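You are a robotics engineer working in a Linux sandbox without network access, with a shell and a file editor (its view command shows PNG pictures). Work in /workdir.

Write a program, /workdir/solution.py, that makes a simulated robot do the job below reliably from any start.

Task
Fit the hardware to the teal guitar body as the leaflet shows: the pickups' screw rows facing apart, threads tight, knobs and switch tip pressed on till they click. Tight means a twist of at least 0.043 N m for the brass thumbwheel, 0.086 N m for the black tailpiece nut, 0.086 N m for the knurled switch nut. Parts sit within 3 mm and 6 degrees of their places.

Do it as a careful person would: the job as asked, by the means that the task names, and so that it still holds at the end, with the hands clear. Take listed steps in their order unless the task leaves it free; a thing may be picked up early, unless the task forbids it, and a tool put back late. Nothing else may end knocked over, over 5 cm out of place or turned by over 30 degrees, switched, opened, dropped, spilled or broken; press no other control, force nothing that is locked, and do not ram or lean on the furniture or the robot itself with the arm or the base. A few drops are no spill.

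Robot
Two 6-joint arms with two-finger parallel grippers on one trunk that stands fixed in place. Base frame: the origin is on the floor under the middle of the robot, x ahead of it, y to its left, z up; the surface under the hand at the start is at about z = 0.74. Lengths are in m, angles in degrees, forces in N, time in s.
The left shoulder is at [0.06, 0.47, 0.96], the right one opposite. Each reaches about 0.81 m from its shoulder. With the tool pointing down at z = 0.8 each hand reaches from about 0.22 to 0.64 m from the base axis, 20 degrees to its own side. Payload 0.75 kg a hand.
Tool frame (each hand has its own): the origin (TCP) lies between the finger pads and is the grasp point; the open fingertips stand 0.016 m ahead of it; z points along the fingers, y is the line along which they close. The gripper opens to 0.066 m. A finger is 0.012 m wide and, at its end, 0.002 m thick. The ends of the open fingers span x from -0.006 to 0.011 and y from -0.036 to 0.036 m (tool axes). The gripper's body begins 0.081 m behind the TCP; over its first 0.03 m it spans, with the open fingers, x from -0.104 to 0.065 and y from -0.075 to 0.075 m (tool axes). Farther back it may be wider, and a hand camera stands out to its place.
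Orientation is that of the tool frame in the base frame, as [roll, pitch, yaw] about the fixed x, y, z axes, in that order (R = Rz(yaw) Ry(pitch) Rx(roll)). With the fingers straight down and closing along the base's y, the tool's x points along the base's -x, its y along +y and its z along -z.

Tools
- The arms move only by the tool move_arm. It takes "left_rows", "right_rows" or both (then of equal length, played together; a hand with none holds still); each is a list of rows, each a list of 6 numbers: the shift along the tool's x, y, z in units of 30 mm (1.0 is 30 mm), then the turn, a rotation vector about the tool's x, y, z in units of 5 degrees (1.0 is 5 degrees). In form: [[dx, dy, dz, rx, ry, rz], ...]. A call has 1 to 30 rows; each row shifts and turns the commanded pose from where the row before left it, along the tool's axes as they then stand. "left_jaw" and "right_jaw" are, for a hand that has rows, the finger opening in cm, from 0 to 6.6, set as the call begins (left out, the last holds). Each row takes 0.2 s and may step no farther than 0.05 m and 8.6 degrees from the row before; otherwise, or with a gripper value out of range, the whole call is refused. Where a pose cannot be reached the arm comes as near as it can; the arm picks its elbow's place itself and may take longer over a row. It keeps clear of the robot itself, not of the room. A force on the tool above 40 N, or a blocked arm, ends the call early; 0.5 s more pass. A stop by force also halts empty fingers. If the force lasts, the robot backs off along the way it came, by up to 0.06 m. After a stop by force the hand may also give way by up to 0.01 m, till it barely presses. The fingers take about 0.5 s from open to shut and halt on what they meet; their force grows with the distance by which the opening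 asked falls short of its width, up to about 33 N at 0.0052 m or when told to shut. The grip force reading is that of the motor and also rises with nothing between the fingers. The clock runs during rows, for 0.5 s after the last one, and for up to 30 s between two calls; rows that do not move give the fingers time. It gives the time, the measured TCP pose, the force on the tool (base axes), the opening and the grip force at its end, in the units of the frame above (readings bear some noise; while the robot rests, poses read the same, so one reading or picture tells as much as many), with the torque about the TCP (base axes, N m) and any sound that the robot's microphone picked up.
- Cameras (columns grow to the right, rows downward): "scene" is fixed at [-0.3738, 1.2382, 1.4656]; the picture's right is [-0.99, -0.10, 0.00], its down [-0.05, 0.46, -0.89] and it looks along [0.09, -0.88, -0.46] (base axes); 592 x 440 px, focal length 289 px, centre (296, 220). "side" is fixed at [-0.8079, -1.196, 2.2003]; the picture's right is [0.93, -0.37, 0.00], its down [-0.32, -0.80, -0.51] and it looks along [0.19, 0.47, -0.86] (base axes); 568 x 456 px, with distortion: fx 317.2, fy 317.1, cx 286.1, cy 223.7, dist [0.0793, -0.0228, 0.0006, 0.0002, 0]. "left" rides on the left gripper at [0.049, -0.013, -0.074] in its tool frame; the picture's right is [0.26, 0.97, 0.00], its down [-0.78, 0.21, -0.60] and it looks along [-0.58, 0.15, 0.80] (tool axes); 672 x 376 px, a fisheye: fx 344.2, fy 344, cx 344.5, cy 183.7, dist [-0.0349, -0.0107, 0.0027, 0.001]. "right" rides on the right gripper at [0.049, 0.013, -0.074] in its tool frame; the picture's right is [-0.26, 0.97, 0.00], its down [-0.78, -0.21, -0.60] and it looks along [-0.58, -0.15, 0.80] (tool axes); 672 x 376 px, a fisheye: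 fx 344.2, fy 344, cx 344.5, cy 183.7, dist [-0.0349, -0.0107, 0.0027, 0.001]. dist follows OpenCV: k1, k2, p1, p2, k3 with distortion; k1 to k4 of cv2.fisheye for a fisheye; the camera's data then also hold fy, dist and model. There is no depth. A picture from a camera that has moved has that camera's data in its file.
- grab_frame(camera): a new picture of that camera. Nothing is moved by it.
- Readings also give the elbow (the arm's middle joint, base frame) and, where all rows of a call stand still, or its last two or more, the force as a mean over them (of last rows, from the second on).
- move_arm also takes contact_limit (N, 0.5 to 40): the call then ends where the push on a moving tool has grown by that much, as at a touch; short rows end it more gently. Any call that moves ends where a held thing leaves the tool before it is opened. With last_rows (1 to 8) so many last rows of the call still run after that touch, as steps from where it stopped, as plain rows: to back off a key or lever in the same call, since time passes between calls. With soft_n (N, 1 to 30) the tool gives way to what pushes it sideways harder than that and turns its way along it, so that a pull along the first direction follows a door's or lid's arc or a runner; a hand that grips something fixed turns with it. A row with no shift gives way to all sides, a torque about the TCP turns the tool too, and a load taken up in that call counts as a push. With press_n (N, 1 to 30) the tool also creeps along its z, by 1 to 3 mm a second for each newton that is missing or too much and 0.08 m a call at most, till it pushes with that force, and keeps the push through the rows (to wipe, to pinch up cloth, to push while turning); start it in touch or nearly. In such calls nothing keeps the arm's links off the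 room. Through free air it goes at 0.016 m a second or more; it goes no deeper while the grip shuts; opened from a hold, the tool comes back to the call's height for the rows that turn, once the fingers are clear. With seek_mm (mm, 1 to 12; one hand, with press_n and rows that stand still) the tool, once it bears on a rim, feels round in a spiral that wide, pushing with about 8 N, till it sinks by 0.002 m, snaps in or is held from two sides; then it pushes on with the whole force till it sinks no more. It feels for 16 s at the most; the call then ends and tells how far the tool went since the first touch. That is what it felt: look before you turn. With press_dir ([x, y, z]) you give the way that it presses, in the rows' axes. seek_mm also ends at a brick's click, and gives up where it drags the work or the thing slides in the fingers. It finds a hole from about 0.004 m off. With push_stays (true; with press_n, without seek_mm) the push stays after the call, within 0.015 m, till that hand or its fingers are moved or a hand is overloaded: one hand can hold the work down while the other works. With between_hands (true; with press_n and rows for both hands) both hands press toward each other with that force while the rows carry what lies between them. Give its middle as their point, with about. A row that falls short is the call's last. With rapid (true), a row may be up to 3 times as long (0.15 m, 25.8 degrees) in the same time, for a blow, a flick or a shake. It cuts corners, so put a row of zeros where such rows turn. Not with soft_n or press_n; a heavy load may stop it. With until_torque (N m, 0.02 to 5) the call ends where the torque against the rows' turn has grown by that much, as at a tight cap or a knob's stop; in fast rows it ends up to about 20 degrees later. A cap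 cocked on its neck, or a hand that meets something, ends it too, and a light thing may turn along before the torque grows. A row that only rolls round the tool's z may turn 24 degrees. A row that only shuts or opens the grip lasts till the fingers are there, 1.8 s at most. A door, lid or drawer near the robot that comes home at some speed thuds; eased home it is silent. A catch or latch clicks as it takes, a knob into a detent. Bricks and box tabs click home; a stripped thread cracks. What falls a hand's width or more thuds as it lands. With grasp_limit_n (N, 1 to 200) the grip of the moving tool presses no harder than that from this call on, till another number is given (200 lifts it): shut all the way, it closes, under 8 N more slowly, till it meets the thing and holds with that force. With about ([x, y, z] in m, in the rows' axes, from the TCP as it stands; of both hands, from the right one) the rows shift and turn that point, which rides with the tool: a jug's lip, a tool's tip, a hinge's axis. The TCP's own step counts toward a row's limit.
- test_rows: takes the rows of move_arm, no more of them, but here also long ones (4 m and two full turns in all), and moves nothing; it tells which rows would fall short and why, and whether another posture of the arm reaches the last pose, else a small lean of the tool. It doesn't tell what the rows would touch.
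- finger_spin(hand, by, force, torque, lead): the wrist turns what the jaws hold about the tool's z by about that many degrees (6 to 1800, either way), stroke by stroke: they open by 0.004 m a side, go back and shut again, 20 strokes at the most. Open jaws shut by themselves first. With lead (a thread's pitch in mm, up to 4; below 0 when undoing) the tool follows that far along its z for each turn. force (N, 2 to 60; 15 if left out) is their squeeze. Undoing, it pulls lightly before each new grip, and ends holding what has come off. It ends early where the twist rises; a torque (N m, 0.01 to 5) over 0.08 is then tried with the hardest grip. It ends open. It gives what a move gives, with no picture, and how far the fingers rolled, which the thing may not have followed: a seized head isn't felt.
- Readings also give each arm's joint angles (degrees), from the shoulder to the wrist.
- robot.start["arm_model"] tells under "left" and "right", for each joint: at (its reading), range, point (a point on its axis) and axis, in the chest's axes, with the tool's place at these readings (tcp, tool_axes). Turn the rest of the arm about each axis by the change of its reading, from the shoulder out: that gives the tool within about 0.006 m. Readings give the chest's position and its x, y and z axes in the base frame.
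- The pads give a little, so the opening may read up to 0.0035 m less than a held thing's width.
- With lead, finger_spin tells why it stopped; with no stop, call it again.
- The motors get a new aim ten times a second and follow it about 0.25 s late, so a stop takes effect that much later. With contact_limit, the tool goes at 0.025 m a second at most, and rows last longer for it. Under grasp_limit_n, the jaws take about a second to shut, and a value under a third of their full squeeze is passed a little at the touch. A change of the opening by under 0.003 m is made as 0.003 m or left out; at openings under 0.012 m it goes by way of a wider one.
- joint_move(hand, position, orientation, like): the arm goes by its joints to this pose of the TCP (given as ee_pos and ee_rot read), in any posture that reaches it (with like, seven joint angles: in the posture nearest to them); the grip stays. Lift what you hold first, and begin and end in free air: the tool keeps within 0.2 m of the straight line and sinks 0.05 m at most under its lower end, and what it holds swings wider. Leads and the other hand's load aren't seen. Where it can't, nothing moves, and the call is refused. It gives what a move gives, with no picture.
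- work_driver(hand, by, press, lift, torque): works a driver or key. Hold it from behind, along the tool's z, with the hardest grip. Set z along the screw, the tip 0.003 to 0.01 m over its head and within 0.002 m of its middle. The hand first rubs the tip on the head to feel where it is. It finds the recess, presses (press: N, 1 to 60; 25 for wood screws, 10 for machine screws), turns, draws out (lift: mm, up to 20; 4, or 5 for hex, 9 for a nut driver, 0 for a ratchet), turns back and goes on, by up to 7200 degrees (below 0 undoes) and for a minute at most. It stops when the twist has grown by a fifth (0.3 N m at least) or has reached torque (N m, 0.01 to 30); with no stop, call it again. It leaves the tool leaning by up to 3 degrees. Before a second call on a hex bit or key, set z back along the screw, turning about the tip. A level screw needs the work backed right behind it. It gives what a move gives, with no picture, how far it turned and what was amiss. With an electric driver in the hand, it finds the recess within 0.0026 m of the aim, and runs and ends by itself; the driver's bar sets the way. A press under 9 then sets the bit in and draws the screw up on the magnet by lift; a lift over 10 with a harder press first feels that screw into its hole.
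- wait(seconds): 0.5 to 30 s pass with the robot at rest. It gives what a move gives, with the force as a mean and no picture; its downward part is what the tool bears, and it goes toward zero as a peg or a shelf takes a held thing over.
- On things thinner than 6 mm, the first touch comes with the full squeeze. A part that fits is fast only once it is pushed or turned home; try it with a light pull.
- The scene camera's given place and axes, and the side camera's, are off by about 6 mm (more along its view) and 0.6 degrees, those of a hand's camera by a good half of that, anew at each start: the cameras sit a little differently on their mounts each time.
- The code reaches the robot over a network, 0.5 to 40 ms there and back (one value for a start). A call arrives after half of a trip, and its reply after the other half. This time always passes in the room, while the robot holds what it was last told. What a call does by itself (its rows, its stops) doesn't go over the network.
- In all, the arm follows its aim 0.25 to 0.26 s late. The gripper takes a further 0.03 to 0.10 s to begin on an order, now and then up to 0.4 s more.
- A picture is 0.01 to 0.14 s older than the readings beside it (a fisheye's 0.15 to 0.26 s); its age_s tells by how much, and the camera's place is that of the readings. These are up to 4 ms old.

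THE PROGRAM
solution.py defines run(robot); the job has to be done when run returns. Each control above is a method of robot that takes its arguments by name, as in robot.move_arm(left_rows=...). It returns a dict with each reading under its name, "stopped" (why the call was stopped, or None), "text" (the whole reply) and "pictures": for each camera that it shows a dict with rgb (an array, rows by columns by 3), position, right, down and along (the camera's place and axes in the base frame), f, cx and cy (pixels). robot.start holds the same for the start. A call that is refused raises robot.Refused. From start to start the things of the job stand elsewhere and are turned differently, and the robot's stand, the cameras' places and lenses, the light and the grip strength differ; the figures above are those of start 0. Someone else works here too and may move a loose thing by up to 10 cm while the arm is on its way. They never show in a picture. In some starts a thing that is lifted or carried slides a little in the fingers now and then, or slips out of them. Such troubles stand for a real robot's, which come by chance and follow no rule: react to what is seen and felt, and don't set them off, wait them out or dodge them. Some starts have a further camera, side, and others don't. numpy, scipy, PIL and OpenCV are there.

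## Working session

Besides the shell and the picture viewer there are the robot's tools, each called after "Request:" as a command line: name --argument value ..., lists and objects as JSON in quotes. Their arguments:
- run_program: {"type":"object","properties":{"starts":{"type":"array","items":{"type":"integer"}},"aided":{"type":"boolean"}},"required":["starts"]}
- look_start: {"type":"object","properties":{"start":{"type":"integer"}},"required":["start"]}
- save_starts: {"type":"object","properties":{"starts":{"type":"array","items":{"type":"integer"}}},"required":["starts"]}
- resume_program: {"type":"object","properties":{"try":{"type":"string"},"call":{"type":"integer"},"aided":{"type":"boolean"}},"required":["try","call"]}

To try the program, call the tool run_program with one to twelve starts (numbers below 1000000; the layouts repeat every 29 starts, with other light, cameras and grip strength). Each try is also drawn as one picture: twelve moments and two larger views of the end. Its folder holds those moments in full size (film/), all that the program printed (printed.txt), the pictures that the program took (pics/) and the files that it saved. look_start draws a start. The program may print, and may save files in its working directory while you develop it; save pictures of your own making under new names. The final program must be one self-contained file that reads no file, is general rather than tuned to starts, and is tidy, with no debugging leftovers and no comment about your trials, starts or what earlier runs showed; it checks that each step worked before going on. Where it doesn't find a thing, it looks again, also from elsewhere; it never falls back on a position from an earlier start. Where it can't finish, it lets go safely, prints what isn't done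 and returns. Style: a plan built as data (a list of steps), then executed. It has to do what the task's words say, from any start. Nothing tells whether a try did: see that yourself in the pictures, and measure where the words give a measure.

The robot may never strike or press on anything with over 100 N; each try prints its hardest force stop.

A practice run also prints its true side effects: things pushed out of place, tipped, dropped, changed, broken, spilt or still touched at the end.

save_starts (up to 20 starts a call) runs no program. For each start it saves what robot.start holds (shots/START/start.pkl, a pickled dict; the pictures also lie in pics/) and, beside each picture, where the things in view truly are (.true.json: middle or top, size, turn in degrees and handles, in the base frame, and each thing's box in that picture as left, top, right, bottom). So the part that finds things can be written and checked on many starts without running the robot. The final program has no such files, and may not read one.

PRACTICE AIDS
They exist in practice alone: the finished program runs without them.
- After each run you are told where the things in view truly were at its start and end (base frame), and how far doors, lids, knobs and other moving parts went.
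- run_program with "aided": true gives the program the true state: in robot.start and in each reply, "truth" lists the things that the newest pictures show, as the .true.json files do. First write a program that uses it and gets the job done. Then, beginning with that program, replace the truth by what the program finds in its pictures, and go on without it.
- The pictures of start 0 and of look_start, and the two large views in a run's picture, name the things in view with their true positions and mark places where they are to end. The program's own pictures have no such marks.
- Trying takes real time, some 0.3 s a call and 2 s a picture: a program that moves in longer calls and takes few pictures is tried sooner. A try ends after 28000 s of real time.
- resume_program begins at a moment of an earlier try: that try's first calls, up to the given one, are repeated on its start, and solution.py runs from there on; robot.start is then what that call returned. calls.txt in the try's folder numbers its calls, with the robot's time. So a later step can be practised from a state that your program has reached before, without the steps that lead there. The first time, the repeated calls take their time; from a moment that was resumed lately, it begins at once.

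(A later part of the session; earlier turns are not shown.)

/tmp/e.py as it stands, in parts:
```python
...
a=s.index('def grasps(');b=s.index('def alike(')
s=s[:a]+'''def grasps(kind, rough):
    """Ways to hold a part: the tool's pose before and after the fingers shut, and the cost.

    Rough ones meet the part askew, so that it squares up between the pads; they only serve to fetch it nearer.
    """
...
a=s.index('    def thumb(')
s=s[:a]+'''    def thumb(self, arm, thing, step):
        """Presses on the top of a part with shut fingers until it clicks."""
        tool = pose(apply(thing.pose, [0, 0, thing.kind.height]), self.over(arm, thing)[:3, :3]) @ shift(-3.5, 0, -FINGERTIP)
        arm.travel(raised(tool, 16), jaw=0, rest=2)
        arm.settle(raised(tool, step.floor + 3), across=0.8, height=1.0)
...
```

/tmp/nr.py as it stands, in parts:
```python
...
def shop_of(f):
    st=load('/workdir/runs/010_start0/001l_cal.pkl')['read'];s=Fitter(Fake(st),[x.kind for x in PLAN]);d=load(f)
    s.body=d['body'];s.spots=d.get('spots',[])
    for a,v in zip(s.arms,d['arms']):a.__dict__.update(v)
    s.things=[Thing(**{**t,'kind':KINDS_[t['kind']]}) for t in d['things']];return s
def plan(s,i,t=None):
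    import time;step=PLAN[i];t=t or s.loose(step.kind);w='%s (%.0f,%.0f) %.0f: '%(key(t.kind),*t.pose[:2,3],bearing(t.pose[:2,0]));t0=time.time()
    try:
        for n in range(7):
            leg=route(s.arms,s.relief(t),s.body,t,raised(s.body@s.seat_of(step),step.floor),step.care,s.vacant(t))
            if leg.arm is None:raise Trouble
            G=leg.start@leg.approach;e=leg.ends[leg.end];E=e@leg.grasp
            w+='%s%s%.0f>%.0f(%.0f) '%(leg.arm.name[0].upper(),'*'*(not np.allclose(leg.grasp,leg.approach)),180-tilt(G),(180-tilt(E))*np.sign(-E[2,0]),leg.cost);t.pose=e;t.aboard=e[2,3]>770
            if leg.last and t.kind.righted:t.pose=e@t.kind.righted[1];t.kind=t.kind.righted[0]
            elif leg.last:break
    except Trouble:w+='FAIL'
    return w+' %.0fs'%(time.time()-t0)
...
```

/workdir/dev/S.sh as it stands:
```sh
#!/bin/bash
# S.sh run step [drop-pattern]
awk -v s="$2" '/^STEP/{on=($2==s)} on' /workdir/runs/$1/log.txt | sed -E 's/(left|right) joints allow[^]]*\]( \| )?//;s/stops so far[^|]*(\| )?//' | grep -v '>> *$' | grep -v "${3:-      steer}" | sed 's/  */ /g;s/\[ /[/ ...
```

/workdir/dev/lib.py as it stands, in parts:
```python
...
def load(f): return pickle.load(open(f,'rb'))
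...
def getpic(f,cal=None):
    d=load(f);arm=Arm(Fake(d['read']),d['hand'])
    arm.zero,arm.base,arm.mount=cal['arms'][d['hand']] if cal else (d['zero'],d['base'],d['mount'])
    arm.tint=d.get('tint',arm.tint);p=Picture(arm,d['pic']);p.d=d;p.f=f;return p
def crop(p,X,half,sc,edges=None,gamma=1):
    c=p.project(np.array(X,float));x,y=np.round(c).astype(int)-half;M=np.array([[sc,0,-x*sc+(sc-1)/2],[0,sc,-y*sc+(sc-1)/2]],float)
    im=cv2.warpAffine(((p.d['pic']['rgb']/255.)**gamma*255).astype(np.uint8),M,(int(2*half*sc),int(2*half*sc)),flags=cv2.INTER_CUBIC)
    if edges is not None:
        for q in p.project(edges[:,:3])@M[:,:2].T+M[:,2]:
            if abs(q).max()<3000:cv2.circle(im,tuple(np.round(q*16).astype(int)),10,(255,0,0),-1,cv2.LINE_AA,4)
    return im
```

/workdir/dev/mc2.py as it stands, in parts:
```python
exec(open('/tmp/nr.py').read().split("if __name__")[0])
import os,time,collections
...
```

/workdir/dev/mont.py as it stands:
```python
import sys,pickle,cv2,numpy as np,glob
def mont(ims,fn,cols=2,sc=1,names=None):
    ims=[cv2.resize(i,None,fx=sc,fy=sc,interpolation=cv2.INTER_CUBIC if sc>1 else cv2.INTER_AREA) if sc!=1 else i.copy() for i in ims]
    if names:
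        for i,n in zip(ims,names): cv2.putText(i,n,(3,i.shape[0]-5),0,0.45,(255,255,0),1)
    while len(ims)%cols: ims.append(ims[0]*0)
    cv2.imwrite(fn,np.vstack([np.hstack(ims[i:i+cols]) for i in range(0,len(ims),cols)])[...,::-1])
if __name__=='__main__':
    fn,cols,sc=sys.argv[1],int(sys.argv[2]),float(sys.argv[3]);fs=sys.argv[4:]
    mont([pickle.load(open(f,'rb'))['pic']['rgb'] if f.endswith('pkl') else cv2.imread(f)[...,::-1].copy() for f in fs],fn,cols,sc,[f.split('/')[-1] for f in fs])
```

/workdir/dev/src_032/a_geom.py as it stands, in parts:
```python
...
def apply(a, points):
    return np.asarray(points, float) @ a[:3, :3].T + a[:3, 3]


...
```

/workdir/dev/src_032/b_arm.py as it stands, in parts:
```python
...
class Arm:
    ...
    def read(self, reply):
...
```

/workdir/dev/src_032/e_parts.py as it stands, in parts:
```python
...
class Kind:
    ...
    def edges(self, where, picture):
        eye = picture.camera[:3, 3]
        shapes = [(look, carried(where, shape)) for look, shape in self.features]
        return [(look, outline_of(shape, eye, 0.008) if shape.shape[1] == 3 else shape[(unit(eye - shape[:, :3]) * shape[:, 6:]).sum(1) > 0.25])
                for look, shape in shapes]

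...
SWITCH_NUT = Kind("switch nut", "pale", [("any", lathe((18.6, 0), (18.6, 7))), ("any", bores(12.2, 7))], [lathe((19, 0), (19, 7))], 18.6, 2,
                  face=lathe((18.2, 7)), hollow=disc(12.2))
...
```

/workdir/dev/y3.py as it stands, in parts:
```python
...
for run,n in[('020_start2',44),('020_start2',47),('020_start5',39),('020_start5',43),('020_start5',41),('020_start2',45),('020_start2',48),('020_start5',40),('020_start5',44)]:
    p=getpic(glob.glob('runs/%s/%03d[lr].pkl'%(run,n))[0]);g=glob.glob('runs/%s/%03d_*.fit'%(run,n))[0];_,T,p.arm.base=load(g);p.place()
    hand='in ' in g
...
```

```bash
cd /workdir; cat dev/hooks.py dev/x7.py dev/v.py; ls runs/032_start166 | head -40; for d in runs/02[6-9]* runs/03*; do echo $d $(dev/S.sh $(basename $d) 19 | grep -c TROUBLE) $(dev/S.sh $(basename $d) 19 | grep -c ' seek ') $(dev/S.sh $(basename $d) 19 | grep -c ' over '); done | awk '$4>0' | tr '\n' ';'
```

```text
import pickle,time,os
np.set_printoptions(precision=2,suppress=True,linewidth=200)
TRUTH={};COUNT=[0];LOG=open('log.txt','w',buffering=1);CALLS=[0];LAST=[None]
def key(k): return k.name if not k.righted else key(k.righted[0])+'L'
def log(*a): print(*a,file=LOG)
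class Counted:
    def __init__(s,robot): s.r=robot;s.start=robot.start;s.Refused=robot.Refused;LAST[0]=robot.start
    def __getattr__(s,n):
        def f(**k):
            CALLS[0]+=1;r=getattr(s.r,n)(**k);LAST[0]=r
            x=[l for l in r.get('text','').split('\n') if l.strip() and not l.startswith(('t:','left_','right_','chest ','left joints','right joints','stops so far'))]
            if x and n!='grab_frame':log('        #%d >>'%CALLS[0],' | '.join(x)[:260])
            for t in r.get('truth') or []:TRUTH[t['name'],tuple(t['centre'])]=t
            return r
        return f
def keep(p,tag=''):
    COUNT[0]+=1;arm=p.arm;g=LAST[0];p.n=COUNT[0]
    pickle.dump(dict(pic=g['pictures'][arm.name],truth=g.get('truth'),hand=arm.name,read={k:v for k,v in arm.reply.items() if k not in('pictures','truth')},zero=arm.zero,base=arm.base,mount=arm.mount,tint=arm.tint),open(f'{COUNT[0]:03d}{arm.name[0]}.pkl','wb'))
def state(a):
    r=a.reply;x=''
    return 't%.0f #%d gap %.1f ff %.0f F %s %s'%(r['t'],CALLS[0],a.gap,r[a.name+'_finger_force'],np.round(r[a.name+'_contact_force']),' '.join(x).replace('\n','; ')[:200])
def note(tag,p,kind,T,f,axes=None):
    e=offset(T,f.pose)
    if axes is not None:R=axes[:3,:3].T@T[:3,:3];e=np.r_[R@e[:3],R@e[3:]]
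    log('    %s p%d'%(tag,p.n),kind.name,e.round(1),'%d/%d'%(f.matched,f.seen))
    pickle.dump((key(kind),f.pose,p.arm.base.copy()),open(f'{p.n:03d}_{tag[:3]}.fit','wb'))
def truth_of(shop,word):
    T=LAST[0].get('truth') or [];b=[t for t in T if 'body' in t['name']]
    B=shift(b[0]['centre'][0]*1000,b[0]['centre'][1]*1000,TOP)@turn(z=b[0]['yaw']) if b else shop.body
    return [(apply(inverse(B),np.array(t['centre'])*1000).round().tolist(),[round(z*1000-TOP) for z in t['foot_top_z']],t['yaw'],t['tilt']) for t in T if t['name'].endswith(word) and t['centre'][2]>.77]
KINDS_={key(k):k for k in [*globals().copy().values(),*sum(ATTITUDES.values(),[])] if isinstance(k,Kind)}
def save(shop,name):
    pickle.dump(dict(spots=shop.spots,body=shop.body,calls=CALLS[0],count=COUNT[0],arms=[{k:getattr(a,k) for k in('zero','base','mount','tint','aim','sense')} for a in shop.arms],
        things=[{**t.__dict__,'kind':key(t.kind)} for t in shop.things]),open(f'state_{name}.pk','wb'));log('== saved',name,'call',CALLS[0])
def restore(shop,f):
    d=pickle.load(open(f,'rb'));shop.body=d['body'];shop.spots=d.get('spots',[]);CALLS[0]=d['calls'];COUNT[0]=d['count']
    for a,v in zip(shop.arms,d['arms']):a.__dict__.update(v)
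    shop.things=[Thing(**{**t,'kind':KINDS_[t['kind']]}) for t in d['things']]
TRACE=open('trace.txt','w',buffering=1);_send=Arm.send
def traced(self,aims,jaw=None,free=True,**o):
    a0=self.aim;r=_send(self,aims,jaw,free,**o)
    print('#%d'%CALLS[0],self.name[0],len(aims),jaw,{k:v for k,v in o.items() if k!='press_dir'},'from',a0,'to',aims[-1] if len(aims) else '','q',self.joints,'felt',self.felt_aim(),'new',self.aim,'xyz',self.tool[:3,3],'F',np.round(self.reply[self.name+'_contact_force']),file=TRACE)
    return r
Arm.send=traced
import traceback
def drop(s,step,lean,axis):
    """Takes a part, tilts it and lets it fall; then looks at it from several sides."""
    thing=s.loose(step.kind);k=thing.kind
    leg=Target(s.arms,s.relief(thing),k,[raised(thing.pose,60)]).best_leg(thing.pose)
    arm=leg.arm;s.take_turn(arm)
    seen=nearest_alike(k,s.inspect(arm,thing,leg.start@leg.approach),leg.start);s.pick(thing,leg,seen)
    spot=min(s.vacant(thing) or [seen[:3,3]],key=lambda p:np.linalg.norm(p-[400,-330*arm.side,740])) if k.radius<20 else seen[:3,3]
    here=arm.tool;best=None
    for a in (lean,lean-8,lean-16):
      for h in range(0,360,30):
        for sg in (1,-1):
            t=tool_pose(spot*[1,1,0]+[0,0,TABLE+k.height/2+16+lean*.35],h)@(turn(y=sg*a) if axis=='y' else turn(x=sg*a));e=arm.effort(t)
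            if np.isfinite(e) and (best is None or e<best[0]):best=(e,t)
      if best:break
    arm.travel(best[1],s.hang(thing),rest=1);arm.set_jaw(k.width+14,6);thing.pose,thing.held=arm.tool@thing.held,None
    log('  dropped',k.name,state(arm));s.free_hand();s.robot.wait(seconds=4)
    def truth():return [(t['centre'],t['tilt']) for t in LAST[0].get('truth') or [] if t['name'].endswith(k.name.split()[-1])]
    for attempt in range(4):
        try:
            s.things.remove(thing);thing=s.find(k,[thing.pose]);log('  found',key(thing.kind),thing.pose[:3,3],truth())
            arm,place=s.bring(thing,PLAN[11].seat@step.seat if step.host else step.seat,step);log('  BROUGHT',truth());s.free_hand(thing);s.look(arm);log('  after',truth());thing.fitted=True;return
        except Trouble as e:log('TROUBLE',e,truth());s.free_hand(thing)
def run(robot):
    s=Fitter(Counted(robot),[x.kind for x in PLAN]);n=int(os.getcwd().split('start')[-1])
    todo=TODO.get(n,range(len(PLAN)))
    if RESUME:restore(s,'/workdir/runs/'+RESUME);s.arms[0].anchor();s.arms[1].anchor();log('== saved stock')
    else:s.calibrate();s.take_stock();save(s,'stock')
    fails=[]
    for i in todo:
        if isinstance(i,tuple):
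            log('DROP',i)
            try:drop(s,PLAN[i[0]],*i[1:])
            except Exception as e:
                log('FAILED',i,traceback.format_exc())
                try:s.free_hand()
                except Exception:pass
                for t in s.things:t.held=None
            continue
        st=PLAN[i];log('STEP',i,st.title,'t%.0f'%s.busy.reply['t'])
        try:
            s.carry_out(st)
        except Exception as e:
            log('FAILED',i,e if isinstance(e,(Trouble,Hopeless)) else traceback.format_exc());fails.append(i)
            try:s.free_hand()
            except Exception:pass
            for t in s.things:t.held=None
            if len(fails)>2:break
        log('  truth',truth_of(s,st.kind.name.split()[-1]));save(s,i)
    for a in s.arms:a.park()
    log('END fails',fails,'t%.0f'%LAST[0].get('t',0))
from lib import *
import os
key=lambda k:k.name if not k.righted else key(k.righted[0])+'L'
KINDS_={key(k):k for k in [*globals().copy().values(),*sum(ATTITUDES.values(),[])] if isinstance(k,Kind)}
# v.py cols scale run n n n ; scale>=2 crops around the fitted thing
ims=[];names=[];sc=float(sys.argv[2])
for a in sys.argv[3:]:
    if not a.isdigit():run='runs/'+a;continue
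    f=glob.glob('%s/%03d[lr].pkl'%(run,int(a)))[0];p=getpic(f);E=None;X=apply(p.tool,[0,0,12])
    for g in glob.glob('%s/%03d_*.fit'%(run,int(a))):
        n,T,p.arm.base=load(g);p.place();E=np.vstack([e[:,:3] for l,e in KINDS_[n].edges(T,p)])[::2];X=apply(T,[0,0,KINDS_[n].height/2])
    if sc>=1.5:im=crop(p,X,int(180/sc),sc,E)
    else:im=dots(p,E,im=p.d['pic']['rgb'].copy()) if E is not None else p.d['pic']['rgb'].copy()
    ims.append(im);names.append(run[5:]+'/'+a)
mont(ims,'pics/a.png',int(sys.argv[1]),sc if sc<1.5 else 1,names)
001l.pkl
002l.pkl
003l.pkl
004l.pkl
005l.pkl
006l.pkl
007l.pkl
008l.pkl
009l.pkl
010r.pkl
011r.pkl
012r.pkl
013r.pkl
014r.pkl
015r.pkl
016r.pkl
017r.pkl
018r.pkl
019r.pkl
020r.pkl
021r.pkl
022r.pkl
023r.pkl
024r.pkl
025r.pkl
026r.pkl
027r.pkl
028r.pkl
029l.pkl
030l.pkl
031l.pkl
032l.pkl
033l.pkl
034l.pkl
035l.pkl
036_ins.fit
036l.pkl
037_in .fit
037l.pkl
038_rel.fit
runs/027_start113 1 0 2;runs/027_start88 1 0 2;runs/027_start94 0 0 1;runs/029_start123 0 0 1;runs/029_start128 0 0 1;runs/029_start129 0 0 1;runs/029_start130 0 0 1;runs/029_start135 0 0 1;runs/029_start138 0 0 1;runs/031_start142 0 0 1;runs/032_start150 3 3 4;runs/032_start153 0 0 1;runs/032_start154 0 1 1;runs/032_start155 1 2 2;runs/032_start160 2 4 4;runs/032_start161 4 4 5;runs/032_start162 0 0 1;runs/032_start166 4 4 5;runs/032_start169 0 0 1;runs/032_start172 0 0 1;awk: fatal: cannot open file `/workdir/runs/026_start7/log.txt' for reading: No such file or directory
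awk: fatal: cannot open file `/workdir/runs/026_start7/log.txt' for reading: No such file or directory
awk: fatal: cannot open file `/workdir/runs/026_start7/log.txt' for reading: No such file or directory
```

```bash
cd /workdir; cat dev/lib.py | head -40; for d in runs/027* runs/029* runs/03*; do b=$(basename $d); dev/S.sh $b 19 2>/dev/null| awk -v b=$b '/leg .* last/{lean=$7} / host /{h=$0} / body /{bo=$0} /in hand/{p=$3} / over /{printf "%s lean %s %s host %s/%s over %s %s %s", b, lean, p, hm, hs, $2,$3,$4} / host /{hm=$8;hs=$9} /^ in \[/{print "  in", $2,$3,$4}'; done
```

```text
import glob,pickle,sys
sys.path.insert(0,'/workdir/dev')
from mont import mont
log=lambda *a:None
exec(compile(''.join(open(f).read() for f in sorted(glob.glob('/workdir/dev/src/*.py'))),'/workdir/solution.py','exec'))
np.set_printoptions(precision=2,suppress=True,linewidth=200)
def load(f): return pickle.load(open(f,'rb'))
class Fake:
    def __init__(s,start): s.start=start
def dots(pic,edges,sc=1,im=None,col=(255,0,0),hid=False):
    if im is None:
        im=np.clip(pic.rgb,0,255).astype(np.uint8)
        if hid: im[pic.hidden>0,2]=140
        if sc!=1: im=cv2.resize(im,None,fx=sc,fy=sc,interpolation=cv2.INTER_CUBIC)
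    for p in pic.project(edges[:,:3]):
        if np.all(abs(p)<2000):cv2.circle(im,tuple(np.round(((p+.5)*sc-.5)*16).astype(int)),8,col,-1,cv2.LINE_AA,4)
    return im
def getpic(f,cal=None):
    d=load(f);arm=Arm(Fake(d['read']),d['hand'])
    arm.zero,arm.base,arm.mount=cal['arms'][d['hand']] if cal else (d['zero'],d['base'],d['mount'])
    arm.tint=d.get('tint',arm.tint);p=Picture(arm,d['pic']);p.d=d;p.f=f;return p
def crop(p,X,half,sc,edges=None,gamma=1):
    c=p.project(np.array(X,float));x,y=np.round(c).astype(int)-half;M=np.array([[sc,0,-x*sc+(sc-1)/2],[0,sc,-y*sc+(sc-1)/2]],float)
    im=cv2.warpAffine(((p.d['pic']['rgb']/255.)**gamma*255).astype(np.uint8),M,(int(2*half*sc),int(2*half*sc)),flags=cv2.INTER_CUBIC)
    if edges is not None:
        for q in p.project(edges[:,:3])@M[:,:2].T+M[:,2]:
            if abs(q).max()<3000:cv2.circle(im,tuple(np.round(q*16).astype(int)),10,(255,0,0),-1,cv2.LINE_AA,4)
    return im
027_start113 lean 12 p53 host 59/56 over [0.25 0.36 9.62  in [-0.14 1.2 2.9
027_start113 lean 12 p67 host 69/62 over [-0.15 -0.26 9.75  in [0.38 0.51 3.27
027_start88 lean 0 p69 host 71/56 over [-0.09 -0.24 9.4  in [-0.12 -0.09 3.21
027_start88 lean 0 p81 host 63/49 over [-0.41 -0.63 8.59  in [0.42 0.91 4.03
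027_start94 lean 12 p52 host 70/56 over [-0.03 -0.2 8.43  in [0.19 0.89 3.75
029_start123 lean 12 p153 host 74/62 over [0.02 -0.05 10.13  in [0.4 0.56 3.84
029_start128 lean 12 p218 host 63/56 over [0.3 -0.22 9.55  in [-0.01 1.5 5.05
029_start129 lean 0 p158 host 60/47 over [0.22 0.45 10.43  in [0.14 0.11 4.83
029_start130 lean 6 p153 host 72/53 over [0.14 -0.16 9.54  in [0.62 -0.2 5.53
029_start135 lean 12 p149 host 72/62 over [-0.04 -0.43 9.54  in [0.24 0.31 4.61
029_start138 lean 12 p155 host 63/51 over [0. 0.03 9.6  in [0.4 0.03 3.88
031_start142 lean 12 p224 host 68/58 over [-0.3 0.23 9.08  in [0.16 0.73 4.84
032_start150 lean 12 p137 host 38/60 over [-0.59 1.48 10.93  in [-0.18 1.08 5.95
032_start150 lean 12 p154 host 35/61 over [-0.02 -1.64 8.03  in [0.25 0.9 6.23
032_start150 lean 12 p170 host 45/62 over [-0.12 0.23 11.04  in [0.51 1.83 6.45
032_start150 lean 12 p186 host 73/61 over [0.23 -0.52 9.67  in [-0.06 1.04 4.57
032_start153 lean 12 p167 host 68/59 over [0.47 -0.61 10.02  in [-0.5 0.64 4.4
032_start154 lean 12 p155 host 44/60 over [0.09 0.14 9.74  in [-0.08 1.33 6.5
032_start155 lean 12 p148 host 21/53 over [0.06 -0.53 9.34  in [0.38 1.96 7.85
032_start155 lean 12 p159 host 19/51 over [-0.53 1.73 11.84  in [0.02 1.63 7.19
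032_start160 lean 6 p168 host 25/35 over [0.06 0.12 9.84  in [0.02 2.62 6.89
032_start160 lean 6 p170 host 60/59 over [-0.06 -0.98 9.4  in [0.29 1.92 6.61
032_start160 lean 6 p184 host 31/46 over [0.43 0.05 9.11  in [-0.25 3.64 6.82
032_start160 lean 6 p199 host 21/49 over [0.33 -0.35 9.53  in [0.42 3.11 6.66
032_start161 lean 6 p244 host 35/60 over [-0.1 0.09 9.99  in [0.25 3.69 7.82
032_start161 lean 12 p260 host 31/59 over [-0.43 -0.05 9.27  in [0.21 2.39 7.06
032_start161 lean 6 p274 host 33/43 over [0.01 0.18 10.19  in [0.68 1.98 6.67
032_start161 lean 6 p276 host 23/44 over [0.09 -0.42 9.68  in [-0.28 0.15 4.28
032_start161 lean 6 p291 host 20/44 over [0.13 0.42 10.48  in [0.14 1.32 6.88
032_start162 lean 12 p260 host 72/62 over [0. 0.19 11.04  in [0.48 0.72 4.64
032_start166 lean 12 p164 host 22/52 over [-0.13 -0.05 10.58  in [0.17 1.62 7.79
032_start166 lean 12 p166 host 26/56 over [0.27 0.5 10.9  in [0.08 0.91 5.91
032_start166 lean 12 p213 host 18/51 over [-0.11 0.05 9.77  in [0.15 1.77 7.47
032_start166 lean 12 p227 host 17/49 over [0.13 0.14 9.8  in [0. 2.33 7.22
032_start166 lean 12 p245 host 17/47 over [-0.34 -0.49 9.11  in [0.14 1.39 7.71
032_start169 lean 12 p139 host 73/59 over [0.09 -0.23 10.02  in [0.14 1.13 4.99
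032_start172 lean 12 p176 host 75/62 over [0.87 0.51 11.56  in [-0. 0.32 5.09
```

```bash
cd /workdir; cat > /tmp/t1.py <<'E'
from lib import *
exec(open('/tmp/nr.py').read().split('def plan')[0].replace('from lib import *',''))
ims=[];names=[]
for run,n in [('032_start166',164),('032_start166',213),('032_start155',148),('032_start161',244),('032_start150',137),('032_start172',176)]:
    s=shop_of('runs/%s/state_18.pk'%run)
    p=getpic(glob.glob('runs/%s/%03d[lr].pkl'%(run,n))[0])
    nut=[t for t in s.things if t.kind is SWITCH_NUT][0]
    E=np.vstack([e[:,:3] for l,e in nut.kind.edges(nut.pose,p)])[::2]
    ims.append(crop(p,apply(nut.pose,[0,0,15]),60,3.5,E));names.append(run+'/%d'%n)
mont(ims,'pics/a.png',3,1,names)
E
cat /tmp/nr.py | head -20; PYTHONPATH=dev python3 /tmp/t1.py
```

```text
exec(open('/workdir/dev/lib.py').read())
key=lambda k:k.name if not k.righted else key(k.righted[0])+'L'
KINDS_={key(k):k for k in [*globals().copy().values(),*sum(ATTITUDES.values(),[])] if isinstance(k,Kind)}
def shop_of(f):
    st=load('/workdir/runs/010_start0/001l_cal.pkl')['read'];s=Fitter(Fake(st),[x.kind for x in PLAN]);d=load(f)
    s.body=d['body'];s.spots=d.get('spots',[])
    for a,v in zip(s.arms,d['arms']):a.__dict__.update(v)
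    s.things=[Thing(**{**t,'kind':KINDS_[t['kind']]}) for t in d['things']];return s
def plan(s,i,t=None):
    import time;step=PLAN[i];t=t or s.loose(step.kind);w='%s (%.0f,%.0f) %.0f: '%(key(t.kind),*t.pose[:2,3],bearing(t.pose[:2,0]));t0=time.time()
    try:
        for n in range(7):
            leg=route(s.arms,s.relief(t),s.body,t,raised(s.body@s.seat_of(step),step.floor),step.care,s.vacant(t))
            if leg.arm is None:raise Trouble
            G=leg.start@leg.approach;e=leg.ends[leg.end];E=e@leg.grasp
            w+='%s%s%.0f>%.0f(%.0f) '%(leg.arm.name[0].upper(),'*'*(not np.allclose(leg.grasp,leg.approach)),180-tilt(G),(180-tilt(E))*np.sign(-E[2,0]),leg.cost);t.pose=e;t.aboard=e[2,3]>770
            if leg.last and t.kind.righted:t.pose=e@t.kind.righted[1];t.kind=t.kind.righted[0]
            elif leg.last:break
    except Trouble:w+='FAIL'
    return w+' %.0fs'%(time.time()-t0)Traceback (most recent call last):
  File "/tmp/t1.py", line 1, in <module>
    from lib import *
  File "/workdir/dev/lib.py", line 3, in <module>
    from mont import mont
  File "/workdir/dev/mont.py", line 1, in <module>
    import sys,pickle,cv2,numpy as np,glob
ModuleNotFoundError: No module named 'cv2'
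```

```bash
cd /workdir; PYTHONPATH=dev:$PYTHONPATH python3 /tmp/t1.py
```

```text
(no output)
```

View /workdir/pics/a.png

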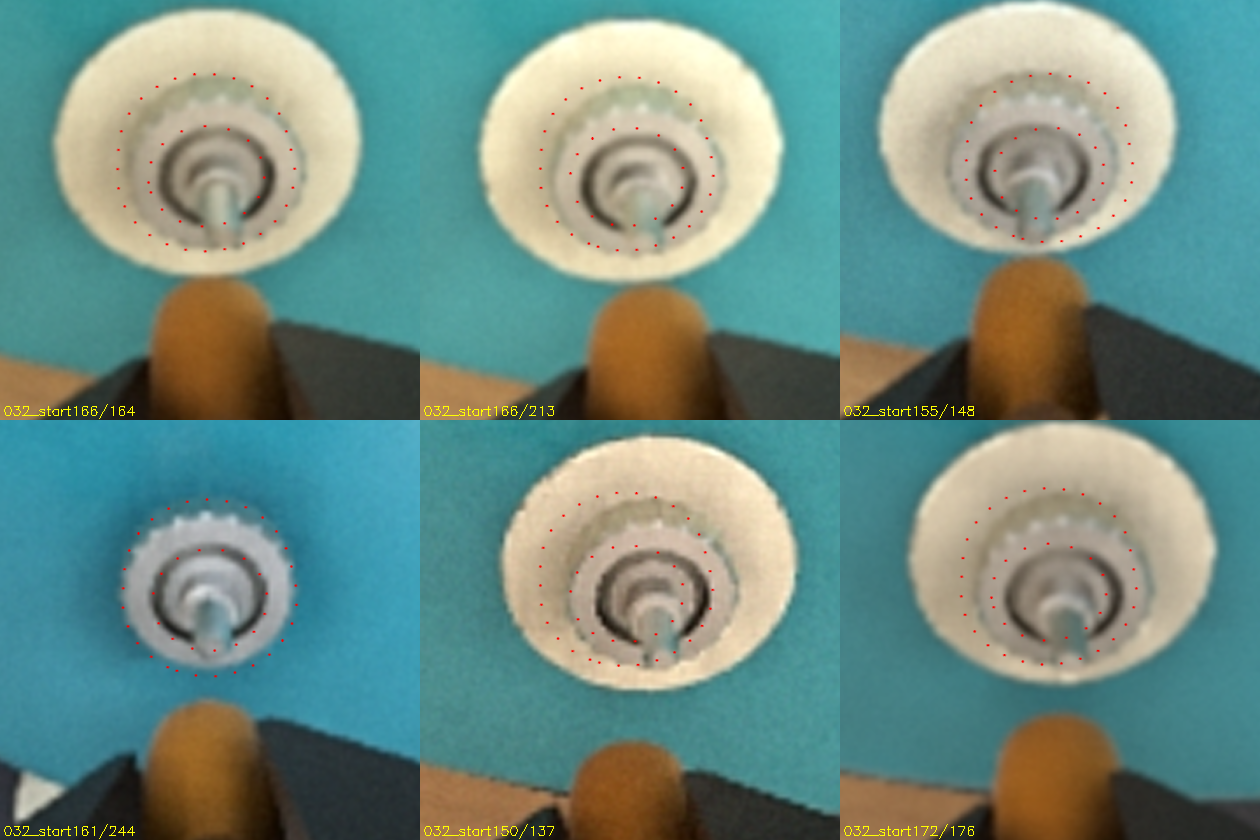

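```bash
cd /workdir; cat dev/src/c_vision.py; sed -n 1,75p dev/src/d_body.py
```

```text
# ---------------------------------------------------------------- pictures

def finger_edges(gap):
    """The three straight edges of each fingertip that stand against the background."""
    lines = []
    for side in (-1, 1):
        mirror = np.array([1, side, 1])
        for start, way, first, last in (((8.3, 0.05, 16.0), (-1, -0.01, -0.04), 1.5, 8.5),
                                        ((-1.35, -0.05, 15.6), (-0.37, 0.10, -1), 2, 30),
                                        ((8.3, 1.94, 16.0), (0.21, 0.43, -1), 1.5, 22)):
            points = (start + np.outer(np.linspace(first, last, 14), way) + [0, gap / 2, 0]) * mirror
            sense = side * (1 if way[0] > 0 else -1)
            lines.append(np.c_[points, np.tile(way * mirror * sense, (14, 1))])
    return np.vstack(lines)


def finger_screens(gap):
    """Convex solids that hide what the fingers hide from their camera."""
    tip = [(8.3, 0, 16), (8.3, 2, 16), (-1.4, 0, 16), (-23, 6, -47), (-33, 73, -46), (9, 6, -26), (17, 25, -31)]
    root = [(13, 6, -24), (5, 30, -22), (15, 6, -34), (27, 29, -46), (-7, 12, -60), (22, 26, -68), (-26, 6, -48),
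            (-18, 34, -50), (-20, 10, -76), (-24, 50, -84)]
    return [(np.array(solid) + [0, gap / 2, 0]) * [1, side, 1] for solid in (tip, root) for side in (-1, 1)]


def outline_of(corners, eye, spacing):
    """Points and directions along the silhouette of a convex solid seen from eye."""
    ahead = unit(corners.mean(0) - eye)
    across = unit(np.cross(ahead, np.eye(3)[abs(ahead).argmin()]))
    rays = corners - eye
    flat = rays @ np.c_[across, np.cross(ahead, across)] / np.maximum(rays @ ahead, 1e-3)[:, None]
    order = cv2.convexHull((flat * 1000).astype(np.float32), returnPoints=False)[:, 0]
    order = np.r_[order, order[0]]
    lengths = np.r_[0, np.cumsum(np.linalg.norm(np.diff(flat[order], axis=0), axis=1) + 1e-9)]
    count = int(np.clip(lengths[-1] / spacing, 12, 400))
    along = (np.arange(count) + 0.5) / count * lengths[-1]
    piece = np.searchsorted(lengths, along) - 1
    first, way = corners[order[piece]], np.diff(corners[order], axis=0)[piece]
    share = (along - lengths[piece]) / np.diff(lengths)[piece]
    return np.c_[first + way * share[:, None], unit(way)]


class Picture:
    """A frame of a hand camera, with the pose of the hand that took it."""

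    def __init__(self, arm, frame):
        self.arm, self.joints, self.reading, self.gap = arm, arm.joints, arm.reading, arm.gap
        self.focal = np.array([frame["f"], frame["fy"]])
        self.centre = np.array([frame["cx"], frame["cy"]])
        self.distortion = np.r_[frame["dist"][::-1], 1.0]
        self.rgb = cv2.GaussianBlur(np.asarray(frame["rgb"], np.float32), (0, 0), 0.6)
        self.layers = {}
        self.place()

    def place(self):
        """Takes over the arm's present calibration."""
        self.tool = self.arm.correct(self.joints, self.reading)
        self.camera = self.tool @ self.arm.mount
        rows, columns = np.indices(self.rgb.shape[:2])
        self.hidden = (np.hypot(columns - self.centre[0], rows - self.centre[1]) > 345).astype(np.uint8)
        for solid in finger_screens(self.gap):
            self.cover(self.hidden, apply(self.tool, solid), 2)

    def project(self, points):
        local = (points - self.camera[:3, 3]) @ self.camera[:3, :3]
        radius = np.hypot(local[..., 0], local[..., 1]) + 1e-9
        angle = np.minimum(np.arctan2(radius, local[..., 2]), 1.5)
        scale = angle * np.polyval(self.distortion, angle ** 2) / radius
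        return self.centre + self.focal * local[..., :2] * scale[..., None]

    def cover(self, mask, corners, margin):
        """Paints the silhouette of a convex solid into a mask."""
        polygon = self.project(outline_of(corners, self.camera[:3, 3], 0.012)[:, :3])
        polygon = [np.round(polygon * 8).astype(np.int32)]
        cv2.fillPoly(mask, polygon, 1, shift=3)
        if margin:
            cv2.polylines(mask, polygon, True, 1, 2 * margin, shift=3)

    def screened(self, solids, margin=2):
        """The mask of hidden pixels, with some convex solids added."""
        mask = self.hidden.copy()
        for corners in solids:
            if (unit(corners - self.camera[:3, 3]) @ self.camera[:3, 2]).max() > 0.5:
                self.cover(mask, corners, margin)
        return mask

    def layer(self, name):
        if name not in self.layers:
            self.layers = dict(list(self.layers.items())[-2:])
            self.layers[name] = LOOKS[name](self.rgb * self.arm.tint).astype(np.float32)
            if name == "gold":
                glare = ramp(self.rgb[..., :2].min(2), 225, 245) * ramp(self.rgb[..., 2] / (self.rgb[..., 1] + 1), 0.92, 0.82)
                self.layers[name] = np.maximum(self.layers[name], glare)
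        return self.layers[name]


def sample(image, pixels, outside=0.0):
    pixels = np.asarray(pixels, np.float32)
    return cv2.remap(image, pixels[..., 0], pixels[..., 1], cv2.INTER_LINEAR, borderValue=outside)


def ramp(value, low, high):
    return np.clip((value - low) / (high - low), 0, 1)


def neutral(rgb):
    return ramp((rgb.min(2) + 4) / (rgb.max(2) + 4), 0.6, 0.8)


def golden(rgb):
    red, green, blue = rgb.transpose(2, 0, 1) + 4
    sheen = ramp(abs(green / red - 1), 0.14, 0.08) * ramp(blue / green, 0.85, 0.78) * ramp(green, 100, 140)
    return np.maximum(ramp(blue / green, 0.68, 0.52) * ramp(red, 49, 89), sheen)


# How much each pixel looks like a material; colours are scaled so that the table reads as WOOD.
WOOD = np.array([190.0, 149.0, 105.0])
LOOKS = {
    "finger": lambda rgb: -np.log(rgb.max(2) + 20) / 1.2,
    "bare": lambda rgb: (rgb @ [1, -0.5, -0.5]) / 70,
    "pale": lambda rgb: neutral(rgb) * ramp(rgb.max(2), 50, 95),
    "chrome": lambda rgb: LOOKS["pale"](rgb),
    "black": lambda rgb: np.maximum(ramp(rgb.max(2), 80, 45), neutral(rgb) * ramp(rgb.max(2), 160, 110)),
    "gold": golden,
    "bright": lambda rgb: np.log(rgb.min(2) + 20) / 0.7,
    "mixed": lambda rgb: np.max([LOOKS[name](rgb) for name in ("pale", "black", "gold")], axis=0),
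}
PLAIN = {"any": 0.7, "chrome": 0.7}     # the share of the edges that show on mirroring parts


def find_edges(picture, look, edges, span, hidden):
    """Looks across model edges (world points and directions) for the step from the material to its surroundings.

    Returns which were in view, how clear each step is, its distance in pixels and the pixels per millimetre of each point.
    """
    points = edges[:, :3]
    pixels = picture.project(points)
    slope = (picture.project(points[:, None] + 0.05 * np.eye(3)) - pixels[:, None]) / 0.05
    way = unit(np.einsum("ni,nij->nj", edges[:, 3:6], slope))
    normal = np.c_[way[:, 1], -way[:, 0]]
    steps = np.arange(-span - 3, span + 3.01, 0.5)
    grid = pixels[:, None] + steps[:, None] * normal[:, None]
    covered = sample(hidden, grid, 1) > 0
    if look == "any":
        fall = np.linalg.norm(ndimage.gaussian_filter1d(np.log(sample(picture.rgb, grid) + 20), 2.0, axis=1, order=1), axis=2) * 9
    else:
        fall = -ndimage.gaussian_filter1d(sample(picture.layer(look), grid), 2.0, axis=1, order=1) * 6.5
    fall[ndimage.maximum_filter1d(covered, 7, axis=1)] = 0
    score = np.minimum(fall, 0.7 + 0.1 * fall) * np.exp(-0.5 * (steps / (span + 1)) ** 2)
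    best, each = score[:, 6:-6].argmax(1) + 6, np.arange(len(points))
    clarity = fall[each, best]
    change = ndimage.gaussian_filter1d(sample(picture.rgb, grid), 1.2, axis=1, order=1)
    change = np.einsum("nkc,nc->nk", change, change[each, best])
    for _ in range(3):
        best = best + np.argmax([change[each, best + k] for k in (-1, 0, 1)], axis=0) - 1
    before, peak, after = (change[each, best + k] for k in (-1, 0, 1))
    distance = steps[best] + np.clip(0.25 * (before - after) / np.minimum(before - 2 * peak + after, -1e-9), -0.5, 0.5)
    visible = ~covered[:, len(steps) // 2 - 3:len(steps) // 2 + 4].any(1)
    return visible, clarity, distance, np.einsum("nij,nj->ni", slope, normal)


@dataclass
class Fit:
    pose: np.ndarray
    seen: int
    matched: int
    weight: np.ndarray

    @property
    def quality(self):
        return min(self.matched / max(self.seen, 12), 1)

    @property
    def sound(self):
        return self.matched >= 25 and self.quality >= 0.5 or self.matched >= 14 and self.quality >= 0.7

    @property
    def evidence(self):
        return self.matched - self.seen / 2


def fit(views, guess, doubt, spans=(8, 5, 3, 2, 2), axes=None):
    """Moves a model until its edges lie on those in the pictures; the edges may all stand out a little, as under glare.

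    views lists (picture, mask of hidden pixels, function that gives the edges); doubt is the prior spread along and about axes.
    """
    anchor = guess if axes is None else pose(guess[:3, 3], axes[:3, :3])
    prior, moved, result = np.diag(1 / np.square([*doubt, 0.3])), np.zeros(7), Fit(guess, 0, 0, np.zeros((6, 6)))
    for span in spans:
        frame, rows, gaps, seen = anchor @ nudge(moved[:6]), [np.zeros((0, 7))], [np.zeros(0)], 0
        for picture, hidden, edges_of in views:
            for look, edges in edges_of(result.pose, picture):
                if len(edges):
                    visible, clarity, distance, pull = find_edges(picture, look, edges, span, hidden)
                    good = visible & (clarity > 0.2)
                    pull, lever = pull[good] @ frame[:3, :3], apply(inverse(frame), edges[good, :3])
                    rows.append(np.c_[pull, np.radians(np.cross(lever, pull)), np.ones(len(pull))])
                    gaps.append(distance[good])
                    seen += visible.sum() * PLAIN.get(look, 1)
        rows, gaps, step = np.vstack(rows), np.concatenate(gaps), np.zeros(7)
        for scale in np.geomspace(span / 1.5, max(span / 8, 0.4), 6):
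            trust = 1 / (1 + ((rows @ step - gaps) / scale) ** 2) / max(scale, 0.7) ** 2
            weight = rows.T @ (rows * trust[:, None])
            step = np.linalg.solve(weight + prior + np.diag([0] * 6 + [50 * (span > 3)]), rows.T @ (trust * gaps) - prior @ moved)
        moved[:6] = offset(anchor, frame @ nudge(step[:6]))
        matched = int((abs(rows @ step - gaps) < 1.0).sum())
        result = Fit(anchor @ nudge(moved[:6]) @ inverse(anchor) @ guess, int(seen), matched, weight[:6, :6])
    return result


def carried(where, edges):
    """Points, and the directions that go with them, in the frame in which a pose is given."""
    return np.hstack([apply(where, edges[:, :3]), *(edges[:, k:k + 3] @ where[:3, :3].T for k in range(3, edges.shape[1], 3))])


def measure_mount(arm, pictures):
    """Finds how the camera sits on the hand from where the fingers appear."""
    for picture in pictures:
        picture.place()
    found = []
    for picture in pictures:
        clear = np.zeros_like(picture.hidden)
        edges = finger_edges(picture.gap)
        found.append(fit([(picture, clear, lambda where, _: [("finger", carried(where, edges))])], picture.tool,
                         (3, 3, 3, 0.3, 0.3, 0.3), (26, 22, 14, 8, 5, 3, 2)))
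    good = [offset(picture.tool, f.pose) for picture, f in zip(pictures, found) if f.quality > 0.6]
    if good:
        arm.mount = inverse(nudge(np.median(good, axis=0))) @ arm.mount
    return len(good)


# ---------------------------------------------------------------- the guitar body
# Its frame lies in the top face, x toward the neck, y toward the switch.

TOP = TABLE + 47
BODY_OUTLINE = np.array([
    (-204, 0), (-203, -30), (-198, -62), (-188, -98), (-172, -127), (-150, -147), (-120, -160), (-88, -163), (-55, -157),
    (-25, -143), (0, -130), (25, -118), (52, -113), (80, -118), (110, -126), (135, -127), (160, -122), (178, -110),
    (186, -95), (184, -84), (173, -73), (159, -63), (154, -52), (158, -41), (170, -35), (190, -34), (202, -29), (205, 0),
    (204, 29), (188, 35), (175, 44), (171, 54), (178, 67), (193, 78), (205, 87), (209, 100), (202, 117), (185, 128),
    (160, 131), (135, 128), (110, 121), (82, 111), (55, 106), (28, 111), (0, 125), (-28, 140), (-58, 153), (-88, 158),
    (-118, 154), (-145, 143), (-168, 123), (-185, 97), (-196, 65), (-202, 35)], float)


def rounded(length, width, radius, pieces=6):
    """Corners of a rectangle with rounded corners, counter-clockwise."""
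    corners = []
    for quarter, signs in enumerate(((1, 1), (-1, 1), (-1, -1), (1, -1))):
        angles = np.radians(np.linspace(0, 90, pieces + 1) + 90 * quarter)
        corners.append((np.array([length, width]) / 2 - radius) * signs + radius * np.c_[np.cos(angles), np.sin(angles)])
    return np.vstack(corners)


def disc(diameter):
    angles = np.radians(np.arange(0, 360, 10))
    return diameter / 2 * np.c_[np.cos(angles), np.sin(angles)]


def prism(polygon, low, high):
    return np.vstack([np.c_[polygon, np.full(len(polygon), z)] for z in (low, high)])


def lathe(*profile):
    return np.vstack([np.c_[disc(diameter), np.full(36, z)] for diameter, z in profile])


def rim(polygon, z=0.0, spacing=2.5, hole=False):
    """Edge points, directions and normals around a flat polygon whose material lies inside, or outside for a hole."""
    loop = np.vstack([polygon, polygon[:1]])[::1 if hole else -1]
    lengths = np.r_[0, np.cumsum(np.linalg.norm(np.diff(loop, axis=0), axis=1) + 1e-9)]
    along = np.linspace(0, lengths[-1], max(10, int(lengths[-1] / spacing)), endpoint=False)
    behind, ahead = (np.c_[np.interp(along + d, lengths, loop[:, 0], period=lengths[-1]),
                           np.interp(along + d, lengths, loop[:, 1], period=lengths[-1]), np.full(len(along), z)] for d in (-0.2, 0.2))
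    return np.c_[(behind + ahead) / 2, unit(ahead - behind), np.tile(UP, (len(along), 1))]


ARM_REST = rounded(260, 90, 1) + [-90, 140]
CAVITIES = (shift(-5, 0), shift(88, 0))
POSTS = (shift(-58, 37), shift(-58, -37))
STUDS = (shift(-108, 41), shift(-108, -41))
JACK_HOLE = shift(-168.1, -30)
SLOT = shift(-83.1, -106.05) @ turn(z=8)
SWITCH = shift(150, 94)
STANDOFFS = (shift(54.5, -77.8), shift(130.1, -93.9), shift(112, -62.7))
POCKET = rim(rounded(100, 55.9, 5.6) + [175.05, 0], spacing=4)
NARROW_OPENINGS = [carried(JACK_HOLE, rim(disc(17.5))), carried(SLOT, rim(rounded(139.8, 25.5, 12.75), spacing=4))]
LANDMARKS = NARROW_OPENINGS + [
    *(carried(at, rim(rounded(39.3, 71.3, 2.8), spacing=4)) for at in CAVITIES),
    *(carried(at, rim(disc(12.2), 1.0)) for at in POSTS),
    *(carried(at, rim(disc(14.1), 1.1)) for at in STUDS),
    POCKET[POCKET[:, 0] < 190],
]


def plan_view(picture, image, frame, half, pitch, outside=0.0):
    """The picture laid flat on the xy plane of a frame."""
    x, y = np.meshgrid(*(np.arange(-h, h + 0.1, pitch) for h in half))
    points = apply(frame, np.stack([x, y, 0 * x], -1))
    return sample(image, picture.project(points), outside), np.linalg.norm(points - picture.camera[:3, 3], axis=-1)


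def match_body(picture, guess, slide, turns, heights=(0,)):
    """Rough pose of the body: slides a drawing of its top face over the teal in the picture."""
    pitch, half = 3.0, np.array([225, 180])
    drawing = np.zeros((2 * half[::-1] / pitch + 1).astype(int), np.float32)
    for polygon, value in [(BODY_OUTLINE, 1)] + [(mark[:, :2], 0) for mark in LANDMARKS]:
```

```bash
cd /workdir; sed -n 76,126p dev/src/d_body.py; dev/S.sh 032_start161 17 | head -24 | cut -c1-130; python3 - <<'E'
import pickle,glob
d=pickle.load(open(glob.glob('/workdir/runs/032_start166/164[lr].pkl')[0],'rb'))
for t in d['truth']:print({k:v for k,v in t.items() if k in('name','centre','yaw','tilt','foot_top_z')})
E
```

```text
        cv2.fillPoly(drawing, [np.round((polygon + half) / pitch * 8).astype(np.int32)], value, shift=3)
    drawing = cv2.GaussianBlur(drawing, (0, 0), 0.8) - cv2.GaussianBlur(drawing, (0, 0), 5)
    teal = -np.clip(picture.layer("bare") * 3 + 0.5, -1, 1) * (1 - picture.hidden)
    best = (-np.inf, guess)
    for angle, height in itertools.product(turns, heights):
        frame = guess @ turn(z=angle) @ shift(z=height)
        flat, distance = plan_view(picture, teal, frame, half + slide, pitch)
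        flat *= np.minimum(200 / distance, 1.5) ** 2
        _, score, _, cell = cv2.minMaxLoc(cv2.matchTemplate(flat, drawing, cv2.TM_CCORR))
        if score > best[0]:
            best = (score, frame @ shift(*(np.array(cell) * pitch - slide)))
    return best[1]


def body_edges(where, picture):
    edges = carried(where, np.vstack(LANDMARKS))
    return [("bare", edges[np.linalg.norm(edges[:, :3] - picture.camera[:3, 3], axis=1) < 320])]


def calibrate(sightings, body):
    """Joint offsets of the arms and the body's pose, from where each picture shows the body."""
    arms = list(dict.fromkeys(picture.arm for picture, _, _ in sightings))
    doubt = np.tile([0.8, 0.3, 0.3, 2.5, 2.5, 2.5, 1.5, 1.5, 1.5], len(arms))

    def misfit(x):
        for arm, values in zip(arms, x[3:].reshape(-1, 9)):
            arm.zero, arm.base = values[:6].copy(), values[6:].copy()
        where = shift(x[0], x[1], TOP) @ turn(z=x[2])
        errors = [root @ offset(picture.arm.correct(picture.joints, picture.reading) @ picture.arm.mount @ seen, where)
                  for picture, seen, root in sightings]
        return np.r_[np.concatenate(errors), x[3:] / doubt]

    start = np.r_[body[:2, 3], bearing(body[:2, 0]), np.concatenate([np.r_[arm.zero, arm.base] for arm in arms])]
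    x = least_squares(misfit, start, loss="soft_l1", f_scale=2.0, max_nfev=15).x
    errors = misfit(x)[:6 * len(sightings)].reshape(-1, 6)
    return shift(x[0], x[1], TOP) @ turn(z=x[2]), np.sqrt((errors ** 2).mean(1))


def sight_body(picture, guess):
    """The body's pose in the camera's frame, with the weights that go with it; None if it is not clear."""
    found = fit([(picture, picture.hidden, body_edges)], guess, (12, 12, 12, 4, 4, 4), (14, 10, 6, 4, 3, 2))
    if found.matched < 50 or found.quality < 0.6:
        return None
    relative = inverse(picture.camera) @ found.pose
    hand = inverse(found.pose) @ picture.tool
    jitter = np.eye(6)
    jitter[:3, 3:] = np.radians(np.cross(hand[:3, 3], np.eye(3))).T
    spread = np.linalg.inv(found.weight + 1e-3 * np.eye(6)) + jitter @ np.diag([0.15] * 3 + [0.06] * 3) ** 2 @ jitter.T
    return picture, relative, np.linalg.inv(np.linalg.cholesky(spread))


STEP 17 switch plate t2228
 body [-1.91 0.3 -1.01 0.11 -0.26 0.12] 124 187
 shove [-0.27 0.67 -0.31] t2239 #1260 gap 10.0 ff 0 F [4. 3. -3.] 
 shove [3.22 -2.66 0.23] t2241 #1262 gap 9.2 ff 0 F [22. 15. -7.] 
 shove [3.55 -3.55 0.96] t2243 #1264 gap 9.7 ff 0 F [20. 8. -4.] 
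 shove [2.76 -1.54 1.62] t2245 #1266 gap 9.2 ff 0 F [20. 4. -2.] 
 shove [1.07 0.5 2.31] t2247 #1268 gap 9.5 ff 0 F [22. 12. -4.] 
 shove [0.45 1.1 2.8] t2249 #1270 gap 9.7 ff 0 F [23. 10. -2.] 
 shove [2.42 0.76 2.99] t2251 #1272 gap 9.7 ff 0 F [23. 11. 0.] 
 body [2.92 -3.22 -2.07 0.07 -0.08 2.29] 183 277
 leg right last cost 1.7 lean 6 t2255 #1275 gap 65.9 ff 0 F [-14. -20. -4.] 
 inspect p133 switch plate [0.7 0.2 3. 0. -0.2 -0.] 103/103
 at [-0.78 -0.23 -0.82 -0.05 0.14 -0.04] t2267 #1284 gap 49.7 ff 0 F [19. 3. 6.] 
 shut [-0.82 3.57 -0.81 -0.02 0.06 0.27] t2270 #1286 gap 32.7 ff 26 F [-12. -2. 4.] 
 in hand p134 switch plate [0.2 -0. -0.9 0.1 -1.7 -0.] 75/87
 body [-2.32 1.78 0.66 0.02 -0.02 0.3] 52 53
 in hand p135 switch plate [0.2 0.1 -0.8 -0. -1.1 -0.] 75/87
 over [0.36 2.05 15.01 1.13 -0.08 -0.25] t2282 #1296 gap 32.4 ff 26 F [20. 17. 6.] 
 in [0.55 2.44 14.88 1.83 -0.07 -0.3] t2284 #1298 gap 32.4 ff 25 F [2. 1. 10.] 
 #1300 >> the right tool went since the first touch: [-0.0002, -0.0007, -0.0032] | stopped in row 2 (right hand): the held thing l
 seek [0.76 1.54 11.67 1.93 -0.07 -0.32] t2291 #1301 gap 0.0 ff 18 F [8. 6. 0.] 

TROUBLE the switch plate is not in the fingers t2292 #1302 gap 0.0 ff 18 F [3. 2. -3.] 
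 body [3.62 -3.4 -0.76 0.02 -0. -0.61] 136 180
{'name': 'teal guitar body', 'centre': [0.451, 0.028, 0.776], 'yaw': -89.0, 'tilt': 0, 'foot_top_z': [0.743, 0.809]}
{'name': 'covered pickup', 'centre': [0.451, 0.036, 0.787], 'yaw': 91.0, 'tilt': 0, 'foot_top_z': [0.775, 0.799]}
{'name': 'cream pickup ring', 'centre': [0.452, 0.036, 0.791], 'yaw': -89.0, 'tilt': 0, 'foot_top_z': [0.787, 0.795]}
{'name': 'covered pickup', 'centre': [0.453, -0.057, 0.787], 'yaw': -89.0, 'tilt': 0, 'foot_top_z': [0.775, 0.799]}
{'name': 'cream pickup ring', 'centre': [0.453, -0.057, 0.791], 'yaw': -89.0, 'tilt': 0, 'foot_top_z': [0.787, 0.795]}
{'name': 'six-saddle bridge', 'centre': [0.45, 0.088, 0.804], 'yaw': 91.0, 'tilt': 0, 'foot_top_z': [0.797, 0.811]}
{'name': 'chrome tailpiece', 'centre': [0.449, 0.138, 0.796], 'yaw': -89.0, 'tilt': 0, 'foot_top_z': [0.789, 0.803]}
{'name': 'cream control panel', 'centre': [0.344, 0.111, 0.787], 'yaw': -81.0, 'tilt': 0, 'foot_top_z': [0.771, 0.803]}
{'name': 'output jack', 'centre': [0.418, 0.198, 0.784], 'yaw': 95.0, 'tilt': 0, 'foot_top_z': [0.771, 0.797]}
{'name': 'round switch plate', 'centre': [0.548, -0.119, 0.788], 'yaw': 59.0, 'tilt': 0, 'foot_top_z': [0.787, 0.789]}
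{'name': 'black pickguard', 'centre': [0.371, -0.063, 0.795], 'yaw': -89.0, 'tilt': 0, 'foot_top_z': [0.794, 0.797]}
{'name': 'black tailpiece nut', 'centre': [0.409, 0.137, 0.803], 'yaw': -158.0, 'tilt': 0, 'foot_top_z': [0.796, 0.809]}
{'name': 'brass thumbwheel', 'centre': [0.487, 0.089, 0.793], 'yaw': 97.0, 'tilt': 0, 'foot_top_z': [0.789, 0.797]}
{'name': 'black tailpiece nut', 'centre': [0.491, 0.139, 0.803], 'yaw': -46.0, 'tilt': 0, 'foot_top_z': [0.796, 0.809]}
{'name': 'chrome dome knob', 'centre': [0.341, 0.13, 0.802], 'yaw': 148.0, 'tilt': 0, 'foot_top_z': [0.792, 0.811]}
{'name': 'chrome dome knob', 'centre': [0.335, 0.167, 0.802], 'yaw': -159.0, 'tilt': 0, 'foot_top_z': [0.792, 0.811]}
```

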